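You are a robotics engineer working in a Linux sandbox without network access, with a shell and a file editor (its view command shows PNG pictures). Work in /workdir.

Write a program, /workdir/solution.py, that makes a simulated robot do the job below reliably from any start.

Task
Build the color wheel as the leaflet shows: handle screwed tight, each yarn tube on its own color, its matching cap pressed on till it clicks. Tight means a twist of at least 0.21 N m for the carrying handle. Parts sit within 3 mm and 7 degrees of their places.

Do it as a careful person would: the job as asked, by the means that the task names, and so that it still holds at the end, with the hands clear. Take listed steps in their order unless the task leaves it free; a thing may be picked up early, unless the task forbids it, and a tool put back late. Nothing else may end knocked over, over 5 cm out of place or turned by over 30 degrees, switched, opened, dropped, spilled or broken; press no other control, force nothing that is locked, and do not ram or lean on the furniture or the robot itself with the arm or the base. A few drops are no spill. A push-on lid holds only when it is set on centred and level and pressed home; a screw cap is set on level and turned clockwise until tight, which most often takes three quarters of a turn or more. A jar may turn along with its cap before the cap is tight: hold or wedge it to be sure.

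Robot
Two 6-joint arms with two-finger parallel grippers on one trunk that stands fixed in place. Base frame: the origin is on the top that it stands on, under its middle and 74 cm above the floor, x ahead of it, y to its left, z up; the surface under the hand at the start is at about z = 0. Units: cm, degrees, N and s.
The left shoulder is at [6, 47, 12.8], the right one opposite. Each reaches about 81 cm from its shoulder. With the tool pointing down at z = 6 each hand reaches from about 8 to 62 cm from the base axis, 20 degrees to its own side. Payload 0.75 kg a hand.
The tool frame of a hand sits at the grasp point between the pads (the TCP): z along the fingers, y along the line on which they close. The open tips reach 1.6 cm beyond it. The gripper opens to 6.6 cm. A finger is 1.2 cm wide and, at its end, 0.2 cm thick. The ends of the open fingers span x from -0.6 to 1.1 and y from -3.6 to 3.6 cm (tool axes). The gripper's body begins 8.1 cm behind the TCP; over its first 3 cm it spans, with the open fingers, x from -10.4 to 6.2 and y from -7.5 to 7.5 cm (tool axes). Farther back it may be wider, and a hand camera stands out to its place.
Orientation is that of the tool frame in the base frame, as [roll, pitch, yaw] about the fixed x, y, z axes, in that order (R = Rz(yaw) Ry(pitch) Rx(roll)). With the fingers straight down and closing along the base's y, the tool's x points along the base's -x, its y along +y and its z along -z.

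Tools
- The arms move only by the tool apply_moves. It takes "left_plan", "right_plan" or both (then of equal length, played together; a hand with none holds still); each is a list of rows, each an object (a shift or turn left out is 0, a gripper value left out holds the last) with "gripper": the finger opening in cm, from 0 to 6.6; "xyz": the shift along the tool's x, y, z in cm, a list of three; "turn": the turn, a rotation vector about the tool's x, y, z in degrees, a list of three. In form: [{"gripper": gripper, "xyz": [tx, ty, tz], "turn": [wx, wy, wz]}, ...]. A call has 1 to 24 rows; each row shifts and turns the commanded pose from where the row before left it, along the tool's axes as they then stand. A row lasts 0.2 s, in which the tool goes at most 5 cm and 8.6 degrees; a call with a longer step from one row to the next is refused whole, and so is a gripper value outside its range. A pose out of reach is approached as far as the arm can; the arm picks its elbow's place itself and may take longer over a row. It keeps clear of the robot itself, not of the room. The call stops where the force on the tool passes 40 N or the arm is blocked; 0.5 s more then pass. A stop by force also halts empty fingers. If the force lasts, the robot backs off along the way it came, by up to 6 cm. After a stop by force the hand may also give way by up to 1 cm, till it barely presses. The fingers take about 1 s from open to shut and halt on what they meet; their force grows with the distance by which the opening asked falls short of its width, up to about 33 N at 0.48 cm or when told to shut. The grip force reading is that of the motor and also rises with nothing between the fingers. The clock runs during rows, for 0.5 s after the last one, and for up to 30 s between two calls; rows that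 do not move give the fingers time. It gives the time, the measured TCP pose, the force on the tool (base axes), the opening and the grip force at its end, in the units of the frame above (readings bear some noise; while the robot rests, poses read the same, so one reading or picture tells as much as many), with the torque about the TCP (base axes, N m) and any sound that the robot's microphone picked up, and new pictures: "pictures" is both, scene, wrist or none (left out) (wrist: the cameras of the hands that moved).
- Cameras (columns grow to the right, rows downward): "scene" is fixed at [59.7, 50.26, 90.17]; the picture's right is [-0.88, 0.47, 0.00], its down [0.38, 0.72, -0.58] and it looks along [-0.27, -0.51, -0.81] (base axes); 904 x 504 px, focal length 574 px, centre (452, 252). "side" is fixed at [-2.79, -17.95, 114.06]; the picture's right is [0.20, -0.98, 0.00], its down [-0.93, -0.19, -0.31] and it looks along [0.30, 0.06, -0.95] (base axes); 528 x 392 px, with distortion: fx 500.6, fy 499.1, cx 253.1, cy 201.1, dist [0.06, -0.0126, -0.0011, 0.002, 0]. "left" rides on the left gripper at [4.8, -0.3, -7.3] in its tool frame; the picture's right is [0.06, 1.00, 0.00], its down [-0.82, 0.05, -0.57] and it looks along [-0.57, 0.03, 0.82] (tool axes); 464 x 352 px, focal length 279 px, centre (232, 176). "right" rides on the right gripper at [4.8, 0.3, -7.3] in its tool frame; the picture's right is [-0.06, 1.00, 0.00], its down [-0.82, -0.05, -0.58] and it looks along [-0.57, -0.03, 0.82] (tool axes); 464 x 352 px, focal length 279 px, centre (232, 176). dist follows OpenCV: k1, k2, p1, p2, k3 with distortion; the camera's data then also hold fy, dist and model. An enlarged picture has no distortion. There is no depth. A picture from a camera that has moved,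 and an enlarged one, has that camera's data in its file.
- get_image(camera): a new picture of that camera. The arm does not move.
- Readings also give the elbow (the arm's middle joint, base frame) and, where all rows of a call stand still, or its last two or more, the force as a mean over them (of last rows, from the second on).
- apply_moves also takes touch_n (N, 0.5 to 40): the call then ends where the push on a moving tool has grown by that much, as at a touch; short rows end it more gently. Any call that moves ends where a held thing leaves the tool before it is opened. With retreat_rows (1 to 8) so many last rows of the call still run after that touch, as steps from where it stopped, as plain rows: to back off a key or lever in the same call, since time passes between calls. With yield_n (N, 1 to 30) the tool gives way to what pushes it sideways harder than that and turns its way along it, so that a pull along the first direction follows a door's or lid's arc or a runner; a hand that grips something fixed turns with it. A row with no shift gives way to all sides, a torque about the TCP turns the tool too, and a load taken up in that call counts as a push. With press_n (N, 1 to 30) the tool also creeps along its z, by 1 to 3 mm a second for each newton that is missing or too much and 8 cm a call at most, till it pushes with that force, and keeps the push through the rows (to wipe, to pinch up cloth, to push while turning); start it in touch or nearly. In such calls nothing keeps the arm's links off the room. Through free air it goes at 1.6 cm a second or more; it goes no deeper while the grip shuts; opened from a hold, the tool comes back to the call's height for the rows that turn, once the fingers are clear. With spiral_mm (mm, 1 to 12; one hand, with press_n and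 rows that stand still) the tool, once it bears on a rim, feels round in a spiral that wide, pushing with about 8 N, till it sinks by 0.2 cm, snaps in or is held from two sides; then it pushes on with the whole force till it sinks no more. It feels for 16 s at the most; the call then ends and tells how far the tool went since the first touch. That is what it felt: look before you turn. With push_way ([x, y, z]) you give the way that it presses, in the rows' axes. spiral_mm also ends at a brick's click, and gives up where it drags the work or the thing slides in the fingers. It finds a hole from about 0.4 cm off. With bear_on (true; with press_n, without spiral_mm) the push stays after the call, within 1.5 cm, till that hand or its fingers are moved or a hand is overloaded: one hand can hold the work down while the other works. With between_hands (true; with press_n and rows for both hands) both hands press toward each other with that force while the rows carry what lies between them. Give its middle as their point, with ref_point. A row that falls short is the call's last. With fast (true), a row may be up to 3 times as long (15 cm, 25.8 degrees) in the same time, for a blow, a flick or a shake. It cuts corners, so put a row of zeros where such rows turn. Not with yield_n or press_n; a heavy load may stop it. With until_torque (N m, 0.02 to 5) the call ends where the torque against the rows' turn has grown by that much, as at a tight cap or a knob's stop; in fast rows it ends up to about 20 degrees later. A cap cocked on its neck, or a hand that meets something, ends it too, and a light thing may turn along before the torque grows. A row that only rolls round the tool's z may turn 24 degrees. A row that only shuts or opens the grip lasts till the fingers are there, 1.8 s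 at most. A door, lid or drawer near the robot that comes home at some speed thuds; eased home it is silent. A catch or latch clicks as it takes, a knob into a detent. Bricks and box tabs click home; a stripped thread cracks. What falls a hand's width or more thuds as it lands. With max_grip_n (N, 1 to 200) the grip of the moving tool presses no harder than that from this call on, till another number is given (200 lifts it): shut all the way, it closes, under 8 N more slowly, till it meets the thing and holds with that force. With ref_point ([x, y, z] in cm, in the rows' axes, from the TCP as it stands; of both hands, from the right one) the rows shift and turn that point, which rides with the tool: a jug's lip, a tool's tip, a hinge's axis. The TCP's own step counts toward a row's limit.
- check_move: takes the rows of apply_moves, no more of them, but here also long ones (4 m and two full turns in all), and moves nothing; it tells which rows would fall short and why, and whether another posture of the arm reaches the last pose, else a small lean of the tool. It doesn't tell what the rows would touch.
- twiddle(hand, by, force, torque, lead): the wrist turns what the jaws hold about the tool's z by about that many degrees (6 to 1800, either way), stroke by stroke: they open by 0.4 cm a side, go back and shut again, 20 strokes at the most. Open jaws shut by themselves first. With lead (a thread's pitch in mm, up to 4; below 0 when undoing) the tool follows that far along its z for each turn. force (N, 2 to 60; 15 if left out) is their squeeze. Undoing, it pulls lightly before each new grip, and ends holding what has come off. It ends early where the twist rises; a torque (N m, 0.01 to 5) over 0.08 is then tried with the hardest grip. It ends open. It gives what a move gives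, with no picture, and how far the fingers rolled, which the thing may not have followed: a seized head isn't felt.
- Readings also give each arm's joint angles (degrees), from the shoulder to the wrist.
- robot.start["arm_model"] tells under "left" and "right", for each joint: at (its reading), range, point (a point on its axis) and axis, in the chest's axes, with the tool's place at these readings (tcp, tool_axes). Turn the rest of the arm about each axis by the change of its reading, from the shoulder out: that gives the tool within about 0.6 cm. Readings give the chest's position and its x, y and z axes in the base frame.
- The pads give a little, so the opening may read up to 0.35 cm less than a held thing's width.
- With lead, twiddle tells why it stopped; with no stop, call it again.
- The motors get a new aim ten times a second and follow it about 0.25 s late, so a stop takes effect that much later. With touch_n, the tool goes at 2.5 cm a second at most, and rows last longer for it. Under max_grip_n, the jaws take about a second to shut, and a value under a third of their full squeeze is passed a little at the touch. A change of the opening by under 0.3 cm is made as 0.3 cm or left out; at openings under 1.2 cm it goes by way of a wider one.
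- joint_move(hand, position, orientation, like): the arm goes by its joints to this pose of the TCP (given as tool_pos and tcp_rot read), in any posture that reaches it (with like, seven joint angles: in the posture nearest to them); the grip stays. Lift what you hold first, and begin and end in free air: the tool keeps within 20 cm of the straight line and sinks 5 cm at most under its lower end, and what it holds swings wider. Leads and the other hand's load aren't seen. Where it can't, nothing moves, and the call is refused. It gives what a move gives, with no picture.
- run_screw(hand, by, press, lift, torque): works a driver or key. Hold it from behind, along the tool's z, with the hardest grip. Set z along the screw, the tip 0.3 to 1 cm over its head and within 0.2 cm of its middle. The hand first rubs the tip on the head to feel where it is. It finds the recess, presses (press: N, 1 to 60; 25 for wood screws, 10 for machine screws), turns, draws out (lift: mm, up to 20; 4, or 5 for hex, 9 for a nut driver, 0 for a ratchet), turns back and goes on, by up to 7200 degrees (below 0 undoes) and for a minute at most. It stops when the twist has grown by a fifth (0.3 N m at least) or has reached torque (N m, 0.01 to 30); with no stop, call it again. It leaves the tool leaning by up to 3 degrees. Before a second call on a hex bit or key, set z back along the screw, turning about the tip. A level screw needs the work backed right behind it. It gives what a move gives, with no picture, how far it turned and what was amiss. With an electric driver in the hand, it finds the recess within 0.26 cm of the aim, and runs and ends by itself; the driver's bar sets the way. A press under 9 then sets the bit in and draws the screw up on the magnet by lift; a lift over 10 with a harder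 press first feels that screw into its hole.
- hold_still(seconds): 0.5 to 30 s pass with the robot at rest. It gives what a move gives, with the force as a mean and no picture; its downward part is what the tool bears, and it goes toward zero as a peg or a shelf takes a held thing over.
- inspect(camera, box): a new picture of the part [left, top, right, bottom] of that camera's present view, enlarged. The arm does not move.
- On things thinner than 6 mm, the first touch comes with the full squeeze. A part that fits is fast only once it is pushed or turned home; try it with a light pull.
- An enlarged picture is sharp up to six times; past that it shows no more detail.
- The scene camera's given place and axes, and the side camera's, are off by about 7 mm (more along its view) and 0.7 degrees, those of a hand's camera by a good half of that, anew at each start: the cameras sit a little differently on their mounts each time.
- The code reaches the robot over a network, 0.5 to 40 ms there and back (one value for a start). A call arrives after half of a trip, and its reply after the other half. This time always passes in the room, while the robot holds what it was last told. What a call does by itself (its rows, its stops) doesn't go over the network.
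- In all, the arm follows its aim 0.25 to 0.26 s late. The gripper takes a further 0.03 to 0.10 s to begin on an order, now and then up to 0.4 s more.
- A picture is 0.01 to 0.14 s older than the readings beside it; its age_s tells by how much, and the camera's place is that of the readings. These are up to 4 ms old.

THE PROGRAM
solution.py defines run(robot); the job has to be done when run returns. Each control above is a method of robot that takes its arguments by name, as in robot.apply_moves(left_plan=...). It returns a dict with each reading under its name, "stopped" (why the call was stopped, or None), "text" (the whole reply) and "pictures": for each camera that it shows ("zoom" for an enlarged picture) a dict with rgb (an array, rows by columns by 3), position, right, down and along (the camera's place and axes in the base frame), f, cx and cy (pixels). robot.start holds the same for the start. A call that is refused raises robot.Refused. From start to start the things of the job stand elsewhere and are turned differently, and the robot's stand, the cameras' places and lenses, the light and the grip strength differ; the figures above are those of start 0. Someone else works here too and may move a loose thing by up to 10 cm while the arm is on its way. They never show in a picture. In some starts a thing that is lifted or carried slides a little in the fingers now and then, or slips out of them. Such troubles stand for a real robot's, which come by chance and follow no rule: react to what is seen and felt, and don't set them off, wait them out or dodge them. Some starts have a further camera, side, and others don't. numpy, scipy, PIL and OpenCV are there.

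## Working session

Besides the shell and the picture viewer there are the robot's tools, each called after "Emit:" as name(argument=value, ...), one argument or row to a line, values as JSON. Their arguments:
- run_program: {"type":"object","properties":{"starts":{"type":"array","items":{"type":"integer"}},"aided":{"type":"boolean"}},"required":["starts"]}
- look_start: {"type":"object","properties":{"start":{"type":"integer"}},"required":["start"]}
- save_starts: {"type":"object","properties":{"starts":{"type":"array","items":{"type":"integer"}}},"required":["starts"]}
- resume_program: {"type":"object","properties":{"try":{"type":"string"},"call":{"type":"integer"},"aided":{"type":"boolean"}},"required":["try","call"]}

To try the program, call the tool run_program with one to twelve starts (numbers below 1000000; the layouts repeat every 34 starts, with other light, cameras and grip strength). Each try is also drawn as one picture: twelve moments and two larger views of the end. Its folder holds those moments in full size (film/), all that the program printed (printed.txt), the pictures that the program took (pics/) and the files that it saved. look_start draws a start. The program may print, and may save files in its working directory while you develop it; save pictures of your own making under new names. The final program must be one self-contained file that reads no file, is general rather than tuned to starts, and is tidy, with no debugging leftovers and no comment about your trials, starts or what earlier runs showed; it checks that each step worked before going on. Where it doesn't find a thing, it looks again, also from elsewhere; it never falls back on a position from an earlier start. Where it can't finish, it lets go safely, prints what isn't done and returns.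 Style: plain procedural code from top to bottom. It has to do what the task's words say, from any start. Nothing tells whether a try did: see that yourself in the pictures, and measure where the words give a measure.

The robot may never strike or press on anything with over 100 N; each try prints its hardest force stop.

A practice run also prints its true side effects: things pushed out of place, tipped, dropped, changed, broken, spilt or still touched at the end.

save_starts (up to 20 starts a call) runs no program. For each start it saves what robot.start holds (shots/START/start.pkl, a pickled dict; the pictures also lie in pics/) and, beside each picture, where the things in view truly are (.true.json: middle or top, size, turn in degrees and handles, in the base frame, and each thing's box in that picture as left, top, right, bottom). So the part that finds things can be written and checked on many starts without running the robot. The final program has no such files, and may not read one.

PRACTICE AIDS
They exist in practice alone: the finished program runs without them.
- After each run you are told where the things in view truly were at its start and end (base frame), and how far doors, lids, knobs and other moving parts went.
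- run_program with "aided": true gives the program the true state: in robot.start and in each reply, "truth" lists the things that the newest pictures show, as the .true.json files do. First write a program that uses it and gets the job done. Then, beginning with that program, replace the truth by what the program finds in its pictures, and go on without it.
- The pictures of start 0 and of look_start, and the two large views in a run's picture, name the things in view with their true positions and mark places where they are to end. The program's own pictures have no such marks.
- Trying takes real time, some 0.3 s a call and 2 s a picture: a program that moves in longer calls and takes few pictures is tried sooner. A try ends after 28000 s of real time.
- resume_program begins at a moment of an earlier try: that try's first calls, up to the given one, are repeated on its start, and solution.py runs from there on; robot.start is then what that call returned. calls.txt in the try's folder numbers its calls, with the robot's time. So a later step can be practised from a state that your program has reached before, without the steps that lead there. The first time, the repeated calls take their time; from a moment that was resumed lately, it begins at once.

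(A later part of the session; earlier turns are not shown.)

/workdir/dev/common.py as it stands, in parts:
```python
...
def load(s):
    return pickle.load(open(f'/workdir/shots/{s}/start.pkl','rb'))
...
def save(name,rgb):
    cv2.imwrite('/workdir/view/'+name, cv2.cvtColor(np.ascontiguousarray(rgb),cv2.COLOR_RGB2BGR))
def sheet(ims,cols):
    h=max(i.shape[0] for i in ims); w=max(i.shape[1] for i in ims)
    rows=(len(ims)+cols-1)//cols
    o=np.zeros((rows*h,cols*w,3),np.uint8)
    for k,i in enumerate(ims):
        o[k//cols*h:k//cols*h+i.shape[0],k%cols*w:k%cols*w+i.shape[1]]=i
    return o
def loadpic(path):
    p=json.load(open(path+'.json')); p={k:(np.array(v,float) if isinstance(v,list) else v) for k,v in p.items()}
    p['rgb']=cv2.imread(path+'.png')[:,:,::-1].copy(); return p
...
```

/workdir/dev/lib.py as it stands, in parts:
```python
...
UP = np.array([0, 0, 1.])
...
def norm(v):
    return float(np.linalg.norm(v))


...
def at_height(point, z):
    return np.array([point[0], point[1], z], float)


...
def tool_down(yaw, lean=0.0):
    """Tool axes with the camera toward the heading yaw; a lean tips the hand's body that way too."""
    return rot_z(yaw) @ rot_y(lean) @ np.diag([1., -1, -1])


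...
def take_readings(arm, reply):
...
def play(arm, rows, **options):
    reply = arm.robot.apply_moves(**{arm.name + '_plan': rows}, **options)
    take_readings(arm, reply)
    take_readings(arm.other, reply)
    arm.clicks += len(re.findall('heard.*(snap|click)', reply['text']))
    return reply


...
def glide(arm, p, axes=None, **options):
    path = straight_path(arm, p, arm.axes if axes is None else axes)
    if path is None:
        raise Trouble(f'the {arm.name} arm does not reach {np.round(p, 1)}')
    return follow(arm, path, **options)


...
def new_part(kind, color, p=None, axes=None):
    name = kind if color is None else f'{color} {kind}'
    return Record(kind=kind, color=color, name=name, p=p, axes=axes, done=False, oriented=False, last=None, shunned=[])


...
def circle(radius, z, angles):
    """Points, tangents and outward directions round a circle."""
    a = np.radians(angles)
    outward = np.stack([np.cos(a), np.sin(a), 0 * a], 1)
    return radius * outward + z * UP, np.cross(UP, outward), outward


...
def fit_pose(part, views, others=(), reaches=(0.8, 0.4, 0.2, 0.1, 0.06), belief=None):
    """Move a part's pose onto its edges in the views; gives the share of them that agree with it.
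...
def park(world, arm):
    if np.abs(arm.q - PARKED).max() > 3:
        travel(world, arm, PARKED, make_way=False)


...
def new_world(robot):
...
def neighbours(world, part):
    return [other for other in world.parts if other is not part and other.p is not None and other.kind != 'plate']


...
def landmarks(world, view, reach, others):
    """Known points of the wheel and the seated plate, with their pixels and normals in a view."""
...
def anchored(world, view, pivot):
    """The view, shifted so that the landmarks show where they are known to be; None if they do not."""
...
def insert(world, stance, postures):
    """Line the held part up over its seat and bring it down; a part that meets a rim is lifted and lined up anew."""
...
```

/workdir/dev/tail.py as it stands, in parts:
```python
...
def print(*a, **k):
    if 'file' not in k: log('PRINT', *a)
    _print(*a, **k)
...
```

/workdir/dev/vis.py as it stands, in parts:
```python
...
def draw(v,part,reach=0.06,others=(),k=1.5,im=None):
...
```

```bash
cd /workdir/runs/022_start0; grep -v "^    [a-z]* [tc]" log.txt | cut -c1-190 | head -90
```

```text
[54 61s] detect 6.2s 
    spacer [ 33.08 -29.01   2.89] up[-1.13  1.69 57.26] h43.1 T[33.2, -29.0, 2.9] t0 
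    plate [ 39.18 -49.32   2.67] up[ 5.69  0.26 57.02] h31.6 T[39.0, -49.4, 2.3] t5 
    handle [ 45.36 -32.9    2.43] up[28.64 49.57  2.55] h-32.7 T[45.3, -33.0, 2.3] t87 
[54 61s] wheel [ 25.71 -11.32  82.76]
[54 61s] PLAN 0.1s spacer 
    take right c0.0 lean-0 p[ 33.08 -29.01   2.89] w5.4 q[ 35.   4. 121.  -2.  55. -87.] 
    seat right c0.0 lean-0 p[ 25.71 -11.32   3.1 ] w5.4 q[ 61.  18. 101.   0.  61.  46.]
[56 70s] refit spacer [ 33.   -28.73   1.25] up[ 0.   -0.06 57.3 ] h0.4 T[33.2, -29.0, 2.9] t0 sh0.62 d[-0.08  0.27 -1.64]
[56 70s] PLAN 0.1s spacer 
    take right c0.0 lean-0 p[ 33.   -28.73   1.25] w5.4 q[ 35.   7. 122.   0.  51. -28.] 
    seat right c0.0 lean-0 p[ 25.71 -11.32   3.1 ] w5.4 q[ 61.  18. 101.   0.  61.  46.]
[58 74s] refit spacer [ 33.17 -28.88   2.65] up[-0.1   0.01 57.3 ] h-0.2 T[33.2, -29.0, 2.9] t0 sh0.84 d[ 0.17 -0.15  1.4 ]
[60 75s] refit spacer [ 33.2  -28.83   2.58] up[-0.14 -0.01 57.3 ] h-0.8 T[33.2, -29.0, 2.9] t0 sh0.90 d[ 0.03  0.05 -0.06]
[63 78s] grip right 0 -> 2.9
[68 85s]    anchor left [-0.02 -0.01 -0.08] [-0.58 -0.24  0.05] az99
[70 88s]    anchor left [ 0.05  0.01 -0.07] [-0.4   0.61 -0.15] az40
[71 88s]    anchor right [-0.01  0.    0.08] [-0.05  0.12 -0.  ] az-169
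[71 88s] gauge 0.4s spacer [ 25.65 -11.52  12.5 ] up[ 0.5  -0.23 57.3 ] h156.9 T[25.8, -11.5, 12.5] t1 sh0.75 n2 miss[-0.08 -0.19] d[-0.22 -0.15  0.2 ]
[74 89s]    anchor left [ 0.01  0.02 -0.08] [-0.47  0.53 -0.09] az40
[76 92s]    anchor left [-0.06 -0.04 -0.05] [-0.65 -0.15  0.08] az99
[77 92s]    anchor right [-0.04 -0.04  0.09] [-0.02  0.07  0.07] az-171
[77 92s] gauge 0.3s spacer [ 25.64 -11.35  11.23] up[-0.49  0.89 57.29] h125.5 T[25.8, -11.4, 11.2] t1 sh0.75 n2 miss[-0.05 -0.06] d[-0.08  0.04 -0.03]
[94 104s] lowered [ 0.01 -0.02  0.14] F [-0.1  0.   5. ] spacer [ 25.72 -11.33   3.14]
[95 106s] grip right 5.4 -> 5.4
[97 107s]    anchor left [-0.03 -0.03 -0.08] [-0.57 -0.19  0.08] az99
[99 110s]    anchor left [ 0.04 -0.   -0.1 ] [-0.42  0.5  -0.03] az39
[99 110s] MEASURED spacer [ 25.65 -11.33   3.1 ] up[-0.1   0.16 57.3 ] h59.1 T[25.8, -11.4, 3.1] t0 sh0.68 off[-0.06 -0.01  0.  ]
[99 110s] PLAN 0.0s plate 
    take right c0.0 lean-0 p[ 39.18 -49.32   2.67] w5.6 q[ -3.  10. 116.  -1.  60.  -4.] 
    seat right c0.3 lean-0 p[ 25.71 -11.32   6.2 ] w5.6 q[61. 16. 99.  0. 65. 69.]
[101 112s] refit plate [ 39.12 -49.33   2.24] up[ 4.26 -0.24 57.14] h31.4 T[39.0, -49.4, 2.3] t5 sh0.90 d[-0.06 -0.   -0.42]
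[103 114s] refit plate [ 39.12 -49.34   2.14] up[ 4.16 -0.23 57.15] h31.5 T[39.0, -49.4, 2.3] t5 sh0.84 d[ 0.   -0.01 -0.11]
[106 116s] grip right 0 -> 2.83
[112 128s]    anchor left [-0.02 -0.03 -0.06] [-0.68  0.1   0.01] az79
[114 130s]    anchor left [ 0.06  0.02 -0.04] [-0.4   0.58  0.15] az39
[115 130s]    anchor right None
[115 130s] gauge 0.3s plate [ 25.82 -11.29  11.25] up[ 0.56  0.49 57.3 ] h140.8 T[25.9, -11.4, 11.3] t0 sh0.83 n2 miss[0.1  0.02] d[ 0.09 -0.04  0.11]
[118 132s]    anchor left [ 0.01  0.03 -0.06] [-0.36  0.43 -0.21] az39
[120 134s]    anchor left [-0.03 -0.04 -0.03] [-0.69  0.1  -0.03] az79
[121 134s]    anchor right None
[121 134s] gauge 0.3s plate [ 25.68 -11.37  10.2 ] up[-0.03 -0.32 57.3 ] h142.8 T[25.8, -11.4, 10.2] t1 sh0.87 n2 miss[-0.03 -0.04] d[-0.03 -0.04 -0.03]
[130 140s] lowered [ 0.04 -0.01  0.24] F [0.1 1.  2.1] plate [ 25.75 -11.33   6.34]
[131 142s] grip right 5.6 -> 5.64
[133 143s]    anchor left None
[135 145s]    anchor left None
[135 145s] PRINT plate: the wheel base is not where it was
[135 145s] PLAN 0.0s plate 
    take right c0.0 lean-0 p[ 25.75 -11.33   6.34] w5.6 q[ 61.  16.  99.  -0.  66. -51.] 
    seat right c0.3 lean-0 p[ 25.71 -11.32   6.2 ] w5.6 q[61. 16. 99.  0. 65. 69.]
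[137 148s] refit plate [ 25.66 -11.26   6.06] up[-0.25 -0.07 57.3 ] h142.5 T[25.9, -11.3, 6.2] t0 sh0.86 d[-0.1   0.07 -0.29]
[139 149s] refit plate [ 25.68 -11.22   5.96] up[-0.11 -0.16 57.3 ] h142.5 T[25.9, -11.3, 6.2] t0 sh0.90 d[ 0.02  0.05 -0.09]
[142 152s] grip right 0 -> 2.83
[148 164s]    anchor left [-0.02  0.   -0.03] [-0.68  0.06  0.  ] az79
[150 165s]    anchor left [ 0.08  0.01 -0.09] [-0.34  0.62 -0.17] az40
[151 165s]    anchor right None
[151 165s] gauge 0.3s plate [ 25.79 -11.35  11.19] up[ 0.38  0.23 57.3 ] h142.1 T[25.9, -11.4, 11.2] t0 sh0.83 n2 miss[ 0.07 -0.03] d[-0.08 -0.05  0.03]
[154 167s]    anchor left [ 0.04  0.01 -0.08] [-0.48  0.49 -0.05] az40
[156 169s]    anchor left [-0.01 -0.04 -0.03] [-0.68  0.12 -0.1 ] az78
[157 169s]    anchor right None
[157 169s] gauge 0.3s plate [ 25.57 -11.21  10.16] up[-0.39  0.18 57.3 ] h142.9 T[25.7, -11.4, 10.1] t0 sh0.57 n2 miss[-0.13  0.11] d[-0.05  0.15 -0.03]
[161 172s]    anchor left [-0.   -0.03 -0.07] [-0.73  0.13 -0.07] az78
[163 174s]    anchor left [ 0.03  0.02 -0.08] [-0.37  0.42 -0.06] az39
[164 174s]    anchor right None
[164 174s] gauge 0.3s plate [ 25.91 -11.45  10.18] up[ 0.42  0.45 57.3 ] h142.3 T[26.0, -11.6, 10.1] t0 sh0.47 n2 miss[ 0.19 -0.13] d[ 0.13 -0.22 -0.06]
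[168 176s]    anchor left [ 0.04  0.01 -0.07] [-0.44  0.44 -0.08] az39
[170 178s]    anchor left [-0.09 -0.06  0.02] [-0.64  0.17 -0.25] az79
[171 178s]    anchor right None
[171 178s] gauge 0.3s plate [ 25.5  -11.52   9.93] up[ 0.02 -0.64 57.3 ] h143.2 T[25.7, -11.5, 9.8] t1 sh0.54 n2 miss[-0.22 -0.19] d[-0.16 -0.09 -0.13]
[175 181s]    anchor left [-0.02 -0.02 -0.05] [-0.7   0.11 -0.06] az79
[177 183s]    anchor left [ 0.04  0.04 -0.03] [-0.4   0.61 -0.13] az39
[178 183s]    anchor right None
[178 183s] gauge 0.3s plate [ 25.71 -11.29  10.09] up[-0.06  0.56 57.3 ] h142.4 T[25.8, -11.4, 10.0] t0 sh0.64 n2 miss[-0.    0.02] d[ 0.11  0.02 -0.17]
[187 190s] lowered [0.07 0.02 0.16] F [0.6 0.1 6. ] plate [ 25.79 -11.3    6.26]
[188 191s] grip right 5.6 -> 5.62
[190 193s]    anchor left None
[192 194s]    anchor left None
[192 194s] PRINT plate: the wheel base is not where it was
[192 194s] PLAN 0.0s plate 
    take right c0.0 lean-0 p[ 25.79 -11.3    6.26] w5.6 q[61. 16. 99. -0. 65.  8.] 
    seat right c0.3 lean-0 p[ 25.71 -11.32   6.2 ] w5.6 q[61. 16. 99.  0. 65. 69.]
[195 199s] refit plate [ 25.71 -11.28   6.06] up[-0.19 -0.04 57.3 ] h143.3 T[25.8, -11.4, 6.2] t0 sh0.93 d[-0.08  0.02 -0.2 ]
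[197 200s] refit plate [ 25.75 -11.25   5.96] up[-0.28 -0.21 57.3 ] h143.3 T[25.8, -11.4, 6.2] t0 sh0.86 d[ 0.05  0.03 -0.11]
[200 203s] grip right 0 -> 2.83
[205 211s]    anchor left [-0.01  0.01 -0.05] [-0.76  0.03  0.08] az79
[207 213s]    anchor left [ 0.04  0.01 -0.03] [-0.22 -0.65  0.25] az139
[208 213s]    anchor right None
[208 213s] gauge 0.4s plate [ 25.63 -11.37  11.15] up[-0.17  0.24 57.3 ] h142.5 T[25.7, -11.4, 11.2] t0 sh0.75 n2 miss[-0.08 -0.05] d[-0.09 -0.05  0.07]
[211 215s]    anchor left [0.   0.01 0.01] [-0.24 -0.68  0.12] az139
[213 218s]    anchor left [-0.03 -0.01 -0.04] [-0.82  0.03  0.02] az78
```

```bash
cd /workdir/dev; ls ../runs/022_start0/*.pkl | head -30; cat > g1.py <<'E'
from vis import *
import sys,glob
def loadg(f):
    D=pickle.load(open(f,'rb')); w=pickle.loads(D['world']); arm=[a for a in w.arms if a.name==D['arm']][0]
    return D,w,arm
def show(f,k=1.3):
    D,w,arm=loadg(f); part=arm.held.part; ims=[]
    t=new_part(part.kind,part.color,*D['result'])
    for v in D['views']:
        a=anchored(w,v,at_height(D['seat'],6))
        im=draw(a or v,t,others=neighbours(w,part),k=k)
        others=[p for p in w.parts if p.p is not None and norm((p.p-w.wheel)[:2])<16]
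        for u in landmarks(w,a or v,0.06,others)[1]*k: cv2.circle(im,(int(u[0]),int(u[1])),1,(255,255,0),-1)
        ims.append(im)
    return ims
if __name__=='__main__':
    fs=[glob.glob(f'/workdir/runs/{sys.argv[1]}*/{int(n):03d}_*.pkl')[0] for n in sys.argv[2:]]
    ims=sum((show(f) for f in fs),[])
    cm.save('s1.png',cm.sheet(ims,3))
E
python g1.py 022_start0 4 7; ls ../runs/022_start0/pics | grep png | sed -n 25,50p | tr '\n' ' '
```

```text
../runs/022_start0/001_gauge.pkl
../runs/022_start0/002_gauge.pkl
../runs/022_start0/003_gauge.pkl
../runs/022_start0/004_gauge.pkl
../runs/022_start0/005_gauge.pkl
../runs/022_start0/006_gauge.pkl
../runs/022_start0/007_gauge.pkl
../runs/022_start0/008_gauge.pkl
../runs/022_start0/009_gauge.pkl
../runs/022_start0/010_gauge.pkl
../runs/022_start0/011_gauge.pkl
../runs/022_start0/012_gauge.pkl
../runs/022_start0/013_gauge.pkl
../runs/022_start0/014_gauge.pkl
../runs/022_start0/015_gauge.pkl
../runs/022_start0/016_gauge.pkl
../runs/022_start0/017_gauge.pkl
../runs/022_start0/018_gauge.pkl
../runs/022_start0/019_gauge.pkl
../runs/022_start0/state_0054.pkl
../runs/022_start0/state_0056.pkl
../runs/022_start0/state_0099.pkl
../runs/022_start0/state_0135.pkl
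../runs/022_start0/state_0192.pkl
../runs/022_start0/state_0242.pkl
../runs/022_start0/state_0293.pkl
../runs/022_start0/state_0294.pkl
../runs/022_start0/state_0295.pkl
../runs/022_start0/state_0296.pkl
../runs/022_start0/state_0297.pkl
052_left.png 054_left.png 056_left.png 059_left.png 061_left.png 063_left.png 066_right.png 068_right.png 070_right.png 080_zoom.png 083_zoom.png 084_right.png 087_zoom.png 089_zoom.png 090_right.png 113_zoom.png 116_zoom.png 118_right.png 120_right.png 131_zoom.png 133_zoom.png 134_right.png 138_zoom.png 140_zoom.png 141_right.png 154_zoom.png 
```

View /workdir/view/s1.png

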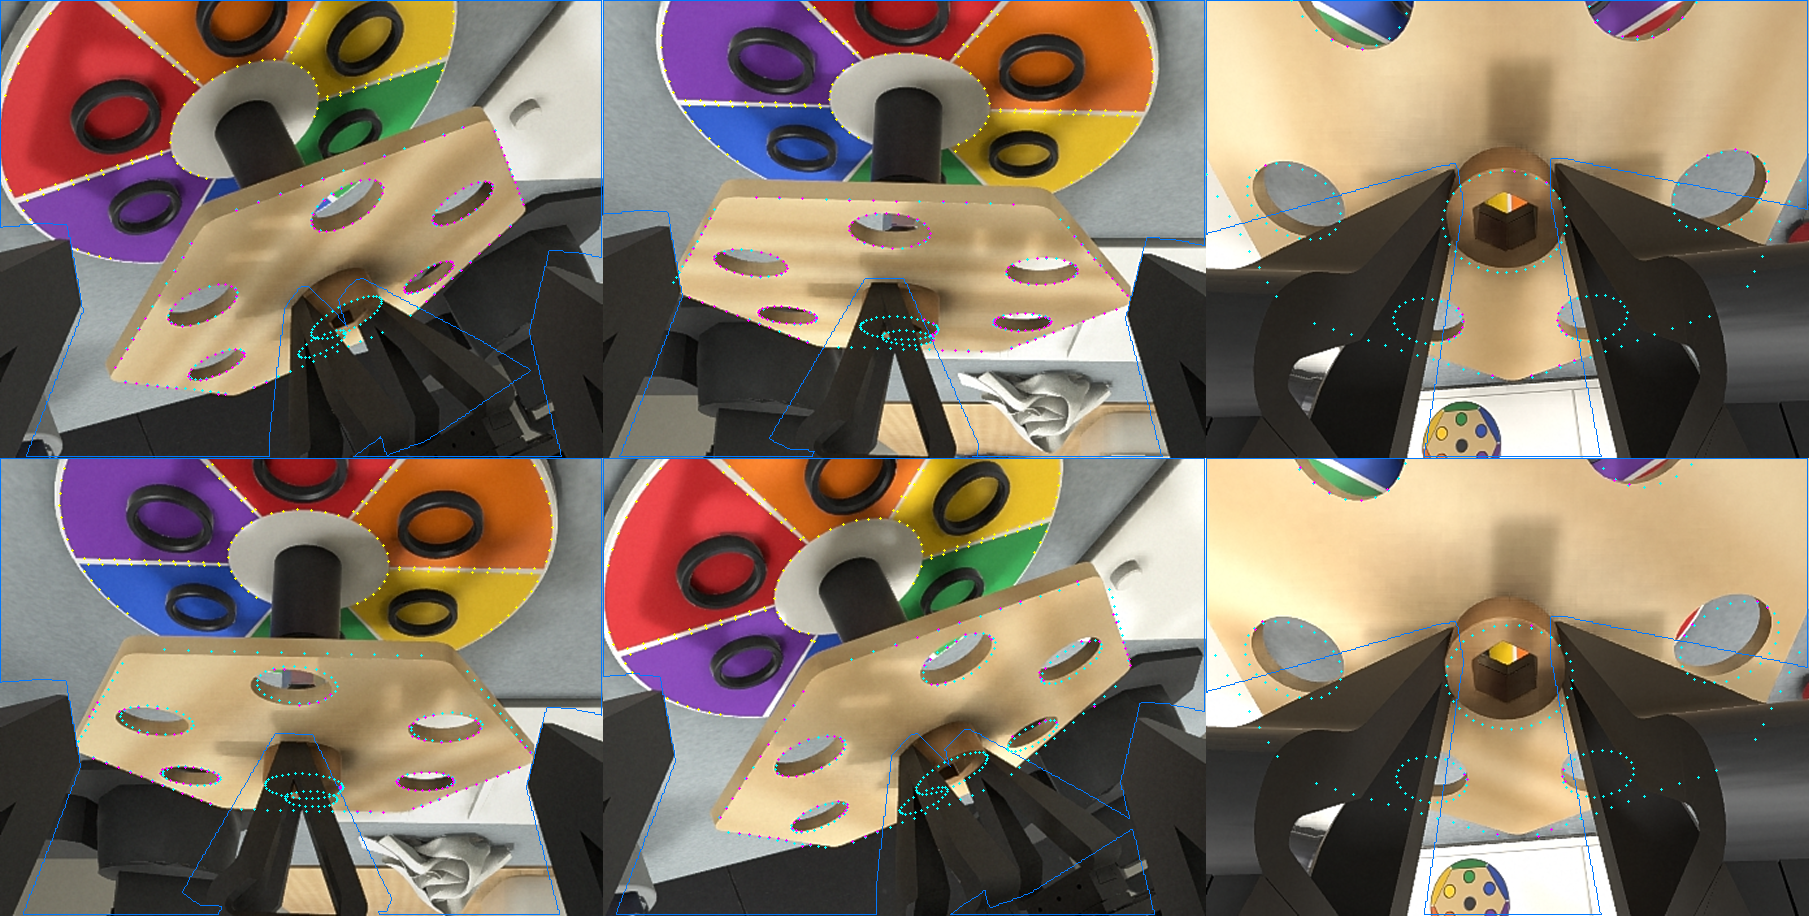

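```bash
cd /workdir/runs/022_start0; sed -n 151,166p calls.txt | cut -c1-330; python - <<'E'
import sys; sys.path.insert(0,'/workdir/dev')
from g1 import *
for n in range(3,12):
    D,w,arm=loadg(glob.glob(f'{n:03d}_*.pkl')[0]); part=arm.held.part
    o=[]
    for v in D['views'][:2]:
        a=anchored(w,v,at_height(D['seat'],6)); t=new_part('plate',None,part.p,part.axes)
        s=fit_pose(t,[a],neighbours(w,part)); o.append(f'{t.p} {t.axes[:2,2]*57.3} {s:.2f}')
    v=D['views'][2]
    print(n,o,'arm',arm.p,'own',v.tool[0]-arm.p)
E
```

```text
151 165.4 s get_image
152 166.5 s apply_moves
153 167.2 s apply_moves
154 167.2 s inspect
155 169.1 s apply_moves
156 169.1 s inspect
157 169.2 s get_image
158 170.2 s apply_moves
159 171.0 s apply_moves
160 171.7 s apply_moves
161 171.8 s inspect
162 173.6 s apply_moves
163 173.6 s inspect
164 173.7 s get_image
165 174.8 s apply_moves
166 175.8 s apply_moves
3 ['[ 25.8  -11.31  11.25] [0.47 0.51] 0.90', '[ 25.83 -11.3   11.23] [0.68 0.4 ] 0.88'] arm [ 25.65 -11.23  12.69] own [-0.05 -0.08 -0.2 ]
4 ['[ 25.71 -11.35  10.22] [-0.02 -0.43] 0.82', '[ 25.68 -11.39  10.19] [-0.03 -0.24] 0.88'] arm [ 25.54 -11.34  11.51] own [-0.07  0.01 -0.05]
5 ['[ 25.79 -11.3   11.21] [0.2  0.27] 0.88', '[ 25.86 -11.32  11.19] [0.55 0.11] 0.90'] arm [ 25.84 -11.3   12.64] own [-0.03 -0.03 -0.18]
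6 ['[ 25.63 -11.36  10.2 ] [-0.04  0.18] 0.85', '[ 25.58 -11.35  10.08] [-0.17  0.25] 0.90'] arm [ 25.68 -11.37  11.48] own [-0.05  0.03 -0.14]
7 ['[ 25.83 -11.31  10.27] [ 0.03 -0.19] 0.89', '[ 25.86 -11.51  10.06] [0.31 0.04] 0.88'] arm [ 25.87 -11.38  11.47] own [-0.02 -0.17 -0.18]
8 ['[ 25.58 -11.49   9.96] [-0.06 -0.61] 0.87', '[ 25.55 -11.52   9.77] [-0.07 -0.39] 0.94'] arm [ 25.64 -11.54  11.2 ] own [-0.05  0.02 -0.15]
9 ['[ 25.67 -11.31  10.11] [-0.24  0.22] 0.87', '[ 25.68 -11.31  10.01] [0.08 0.21] 0.89'] arm [ 25.71 -11.3   11.4 ] own [-0.03 -0.02 -0.15]
10 ['[ 25.63 -11.32  11.2 ] [0.25 0.43] 0.81', '[ 25.64 -11.37  11.13] [-0.13  0.25] 0.82'] arm [ 25.72 -11.32  12.59] own [-0.08 -0.04 -0.17]
11 ['[ 25.68 -11.28  10.12] [ 0.12 -0.04] 0.88', '[ 25.6  -11.29  10.02] [0.58 0.27] 0.86'] arm [ 25.77 -11.28  11.4 ] own [-0.11  0.   -0.09]
```

```bash
cd /workdir; cat > solution.py <<'E'
import sys; sys.path.insert(0,'/workdir/dev')
from lib import *
np.set_printoptions(precision=2,suppress=True,linewidth=200)
def run(robot):
    w=new_world(robot); L,R=w.arms
    park(w,L)
    p=np.array([26,-11,16.]); A=tool_down(-160)
    glide(R,p+4*UP,A,rest=2)
    def hs(t): 
        r=robot.hold_still(seconds=t); take_readings(R,r); return R.p.copy()
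    for mode in ('still','other','rows'):
      for rest in (0,2):
        o=[]
        for d in ([0,0,2],[0,0,1.4],[0.1,-0.1,1.0]):
            glide(R,p+d,A,step=1.5,rest=rest); o.append(R.p-p-d)
        p0=R.p.copy()
        if mode=='still': a=[hs(.5)-p0,hs(.5)-p0,hs(2)-p0]
        elif mode=='other':
            a=[]
            for k in range(3): play(L,[{}]); a.append(R.p-p0)
        else:
            a=[]
            for k in range(3): play(R,[{}]); a.append(R.p-p0)
        print(mode,rest,*o,'|',*a)
E
```

```text
(no output)
```

Emit:
run_program(
  starts=[4],
)

```text
start 4: the program ran to its end; ended at 42 s after 38 calls; force stops 0; side effects: none; picture: runs/023_start4/film.png
truly, at the start (base frame, cm): color wheel base middle [34.2, 1.8, 4.3], turned -91.0 degrees; long spacer middle [33.3, -22.2, 2.9], turned -34.0 degrees; tube guide plate middle [23.0, -35.8, 2.1], turned 9.0 degrees; red yarn tube middle [27.7, 27.2, 5.6], turned -82.0 degrees; orange yarn tube middle [27.3, 32.1, 5.6], turned -105.0 degrees; yellow yarn tube middle [23.3, 20.3, 5.6], turned 142.0 degrees; green yarn tube middle [29.2, 38.9, 5.6], turned -119.0 degrees; blue yarn tube middle [35.9, 29.6, 5.6], turned -88.0 degrees; purple yarn tube middle [45.3, 34.8, 5.6], turned 18.0 degrees; carrying handle middle [44.2, -36.3, 2.3], turned -150.0 degrees; red tube cap middle [29.8, 20.1, 1.6], turned -150.0 degrees; orange tube cap middle [39.8, 42.7, 1.6], turned 149.0 degrees; yellow tube cap middle [37.6, 15.9, 1.6], turned -15.0 degrees; green tube cap middle [45.6, 18.6, 1.6], turned 110.0 degrees; blue tube cap middle [18.9, 35.0, 1.6], turned -55.0 degrees; purple tube cap middle [46.1, 42.3, 1.4], turned 132.0 degrees
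truly, at the end (base frame, cm): color wheel base middle [34.2, 1.8, 4.3], turned -91.0 degrees; long spacer middle [33.3, -22.2, 2.9], turned -34.0 degrees; tube guide plate middle [23.0, -35.8, 2.1], turned 9.0 degrees; red yarn tube middle [27.7, 27.2, 5.6], turned -82.0 degrees; orange yarn tube middle [27.3, 32.1, 5.6], turned -105.0 degrees; yellow yarn tube middle [23.3, 20.3, 5.6], turned 142.0 degrees; green yarn tube middle [29.2, 38.9, 5.6], turned -119.0 degrees; blue yarn tube middle [35.9, 29.6, 5.6], turned -88.0 degrees; purple yarn tube middle [45.3, 34.8, 5.6], turned 18.0 degrees; carrying handle middle [44.2, -36.3, 2.3], turned -150.0 degrees; red tube cap middle [29.8, 20.1, 1.6], turned -150.0 degrees; orange tube cap middle [39.8, 42.7, 1.6], turned 149.0 degrees; yellow tube cap middle [37.6, 15.9, 1.6], turned -15.0 degrees; green tube cap middle [45.6, 18.6, 1.6], turned 110.0 degrees; blue tube cap middle [18.9, 35.0, 1.6], turned -55.0 degrees; purple tube cap middle [46.1, 42.3, 1.4], turned 132.0 degrees
still 0 [ 0.03  0.1  -0.08] [-0.02  0.06 -0.07] [-0.06  0.01 -0.2 ] | [ 0.01 -0.02 -0.04] [ 0.01 -0.03 -0.05] [ 0.02 -0.06 -0.1 ]
still 2 [ 0.02 -0.07  0.14] [-0.01  0.08 -0.01] [ 0.11 -0.08 -0.17] | [-0.   -0.01 -0.02] [ 0.   -0.02 -0.04] [-0.02 -0.03 -0.08]
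other 0 [-0.06  0.02  0.17] [-0.13  0.08  0.14] [-0.14  0.1  -0.02] | [ 0.01 -0.01 -0.01] [ 0.01 -0.01 -0.02] [ 0.01 -0.02 -0.03]
other 2 [0.06 0.1  0.11] [-0.01 -0.04  0.14] [-0.09 -0.09 -0.09] | [ 0.   -0.01 -0.03] [ 0.   -0.01 -0.07] [ 0.   -0.01 -0.09]
rows 0 [ 0.07 -0.11 -0.12] [ 0.08 -0.    0.02] [ 0.07 -0.04 -0.06] | [ 0.   -0.01 -0.03] [ 0.   -0.02 -0.04] [-0.02 -0.02 -0.06]
rows 2 [0.02 0.06 0.05] [0.   0.06 0.18] [ 0.05 -0.06 -0.26] | [-0.   -0.01 -0.01] [ 0.   -0.01 -0.02] [ 0.   -0.02 -0.03]
```

```bash
cd /workdir/runs/022_start0; ls pics | grep png | sed -n 50,56p; python - <<'E'
import sys; sys.path.insert(0,'/workdir/dev')
from g1 import *
ims=[cm.loadpic('pics/'+n)['rgb'] for n in ('154_zoom','157_zoom','068_right','066_right')]
cm.save('s1.png',cm.sheet(ims,4))
E
```

```text
154_zoom.png
156_zoom.png
159_right.png
161_right.png
171_zoom.png
174_zoom.png
175_right.pngTraceback (most recent call last):
  File "<stdin>", line 3, in <module>
  File "/workdir/dev/common.py", line 19, in loadpic
    p=json.load(open(path+'.json')); p={k:(np.array(v,float) if isinstance(v,list) else v) for k,v in p.items()}
                ~~~~^^^^^^^^^^^^^^
FileNotFoundError: [Errno 2] No such file or directory: 'pics/157_zoom.json'
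```

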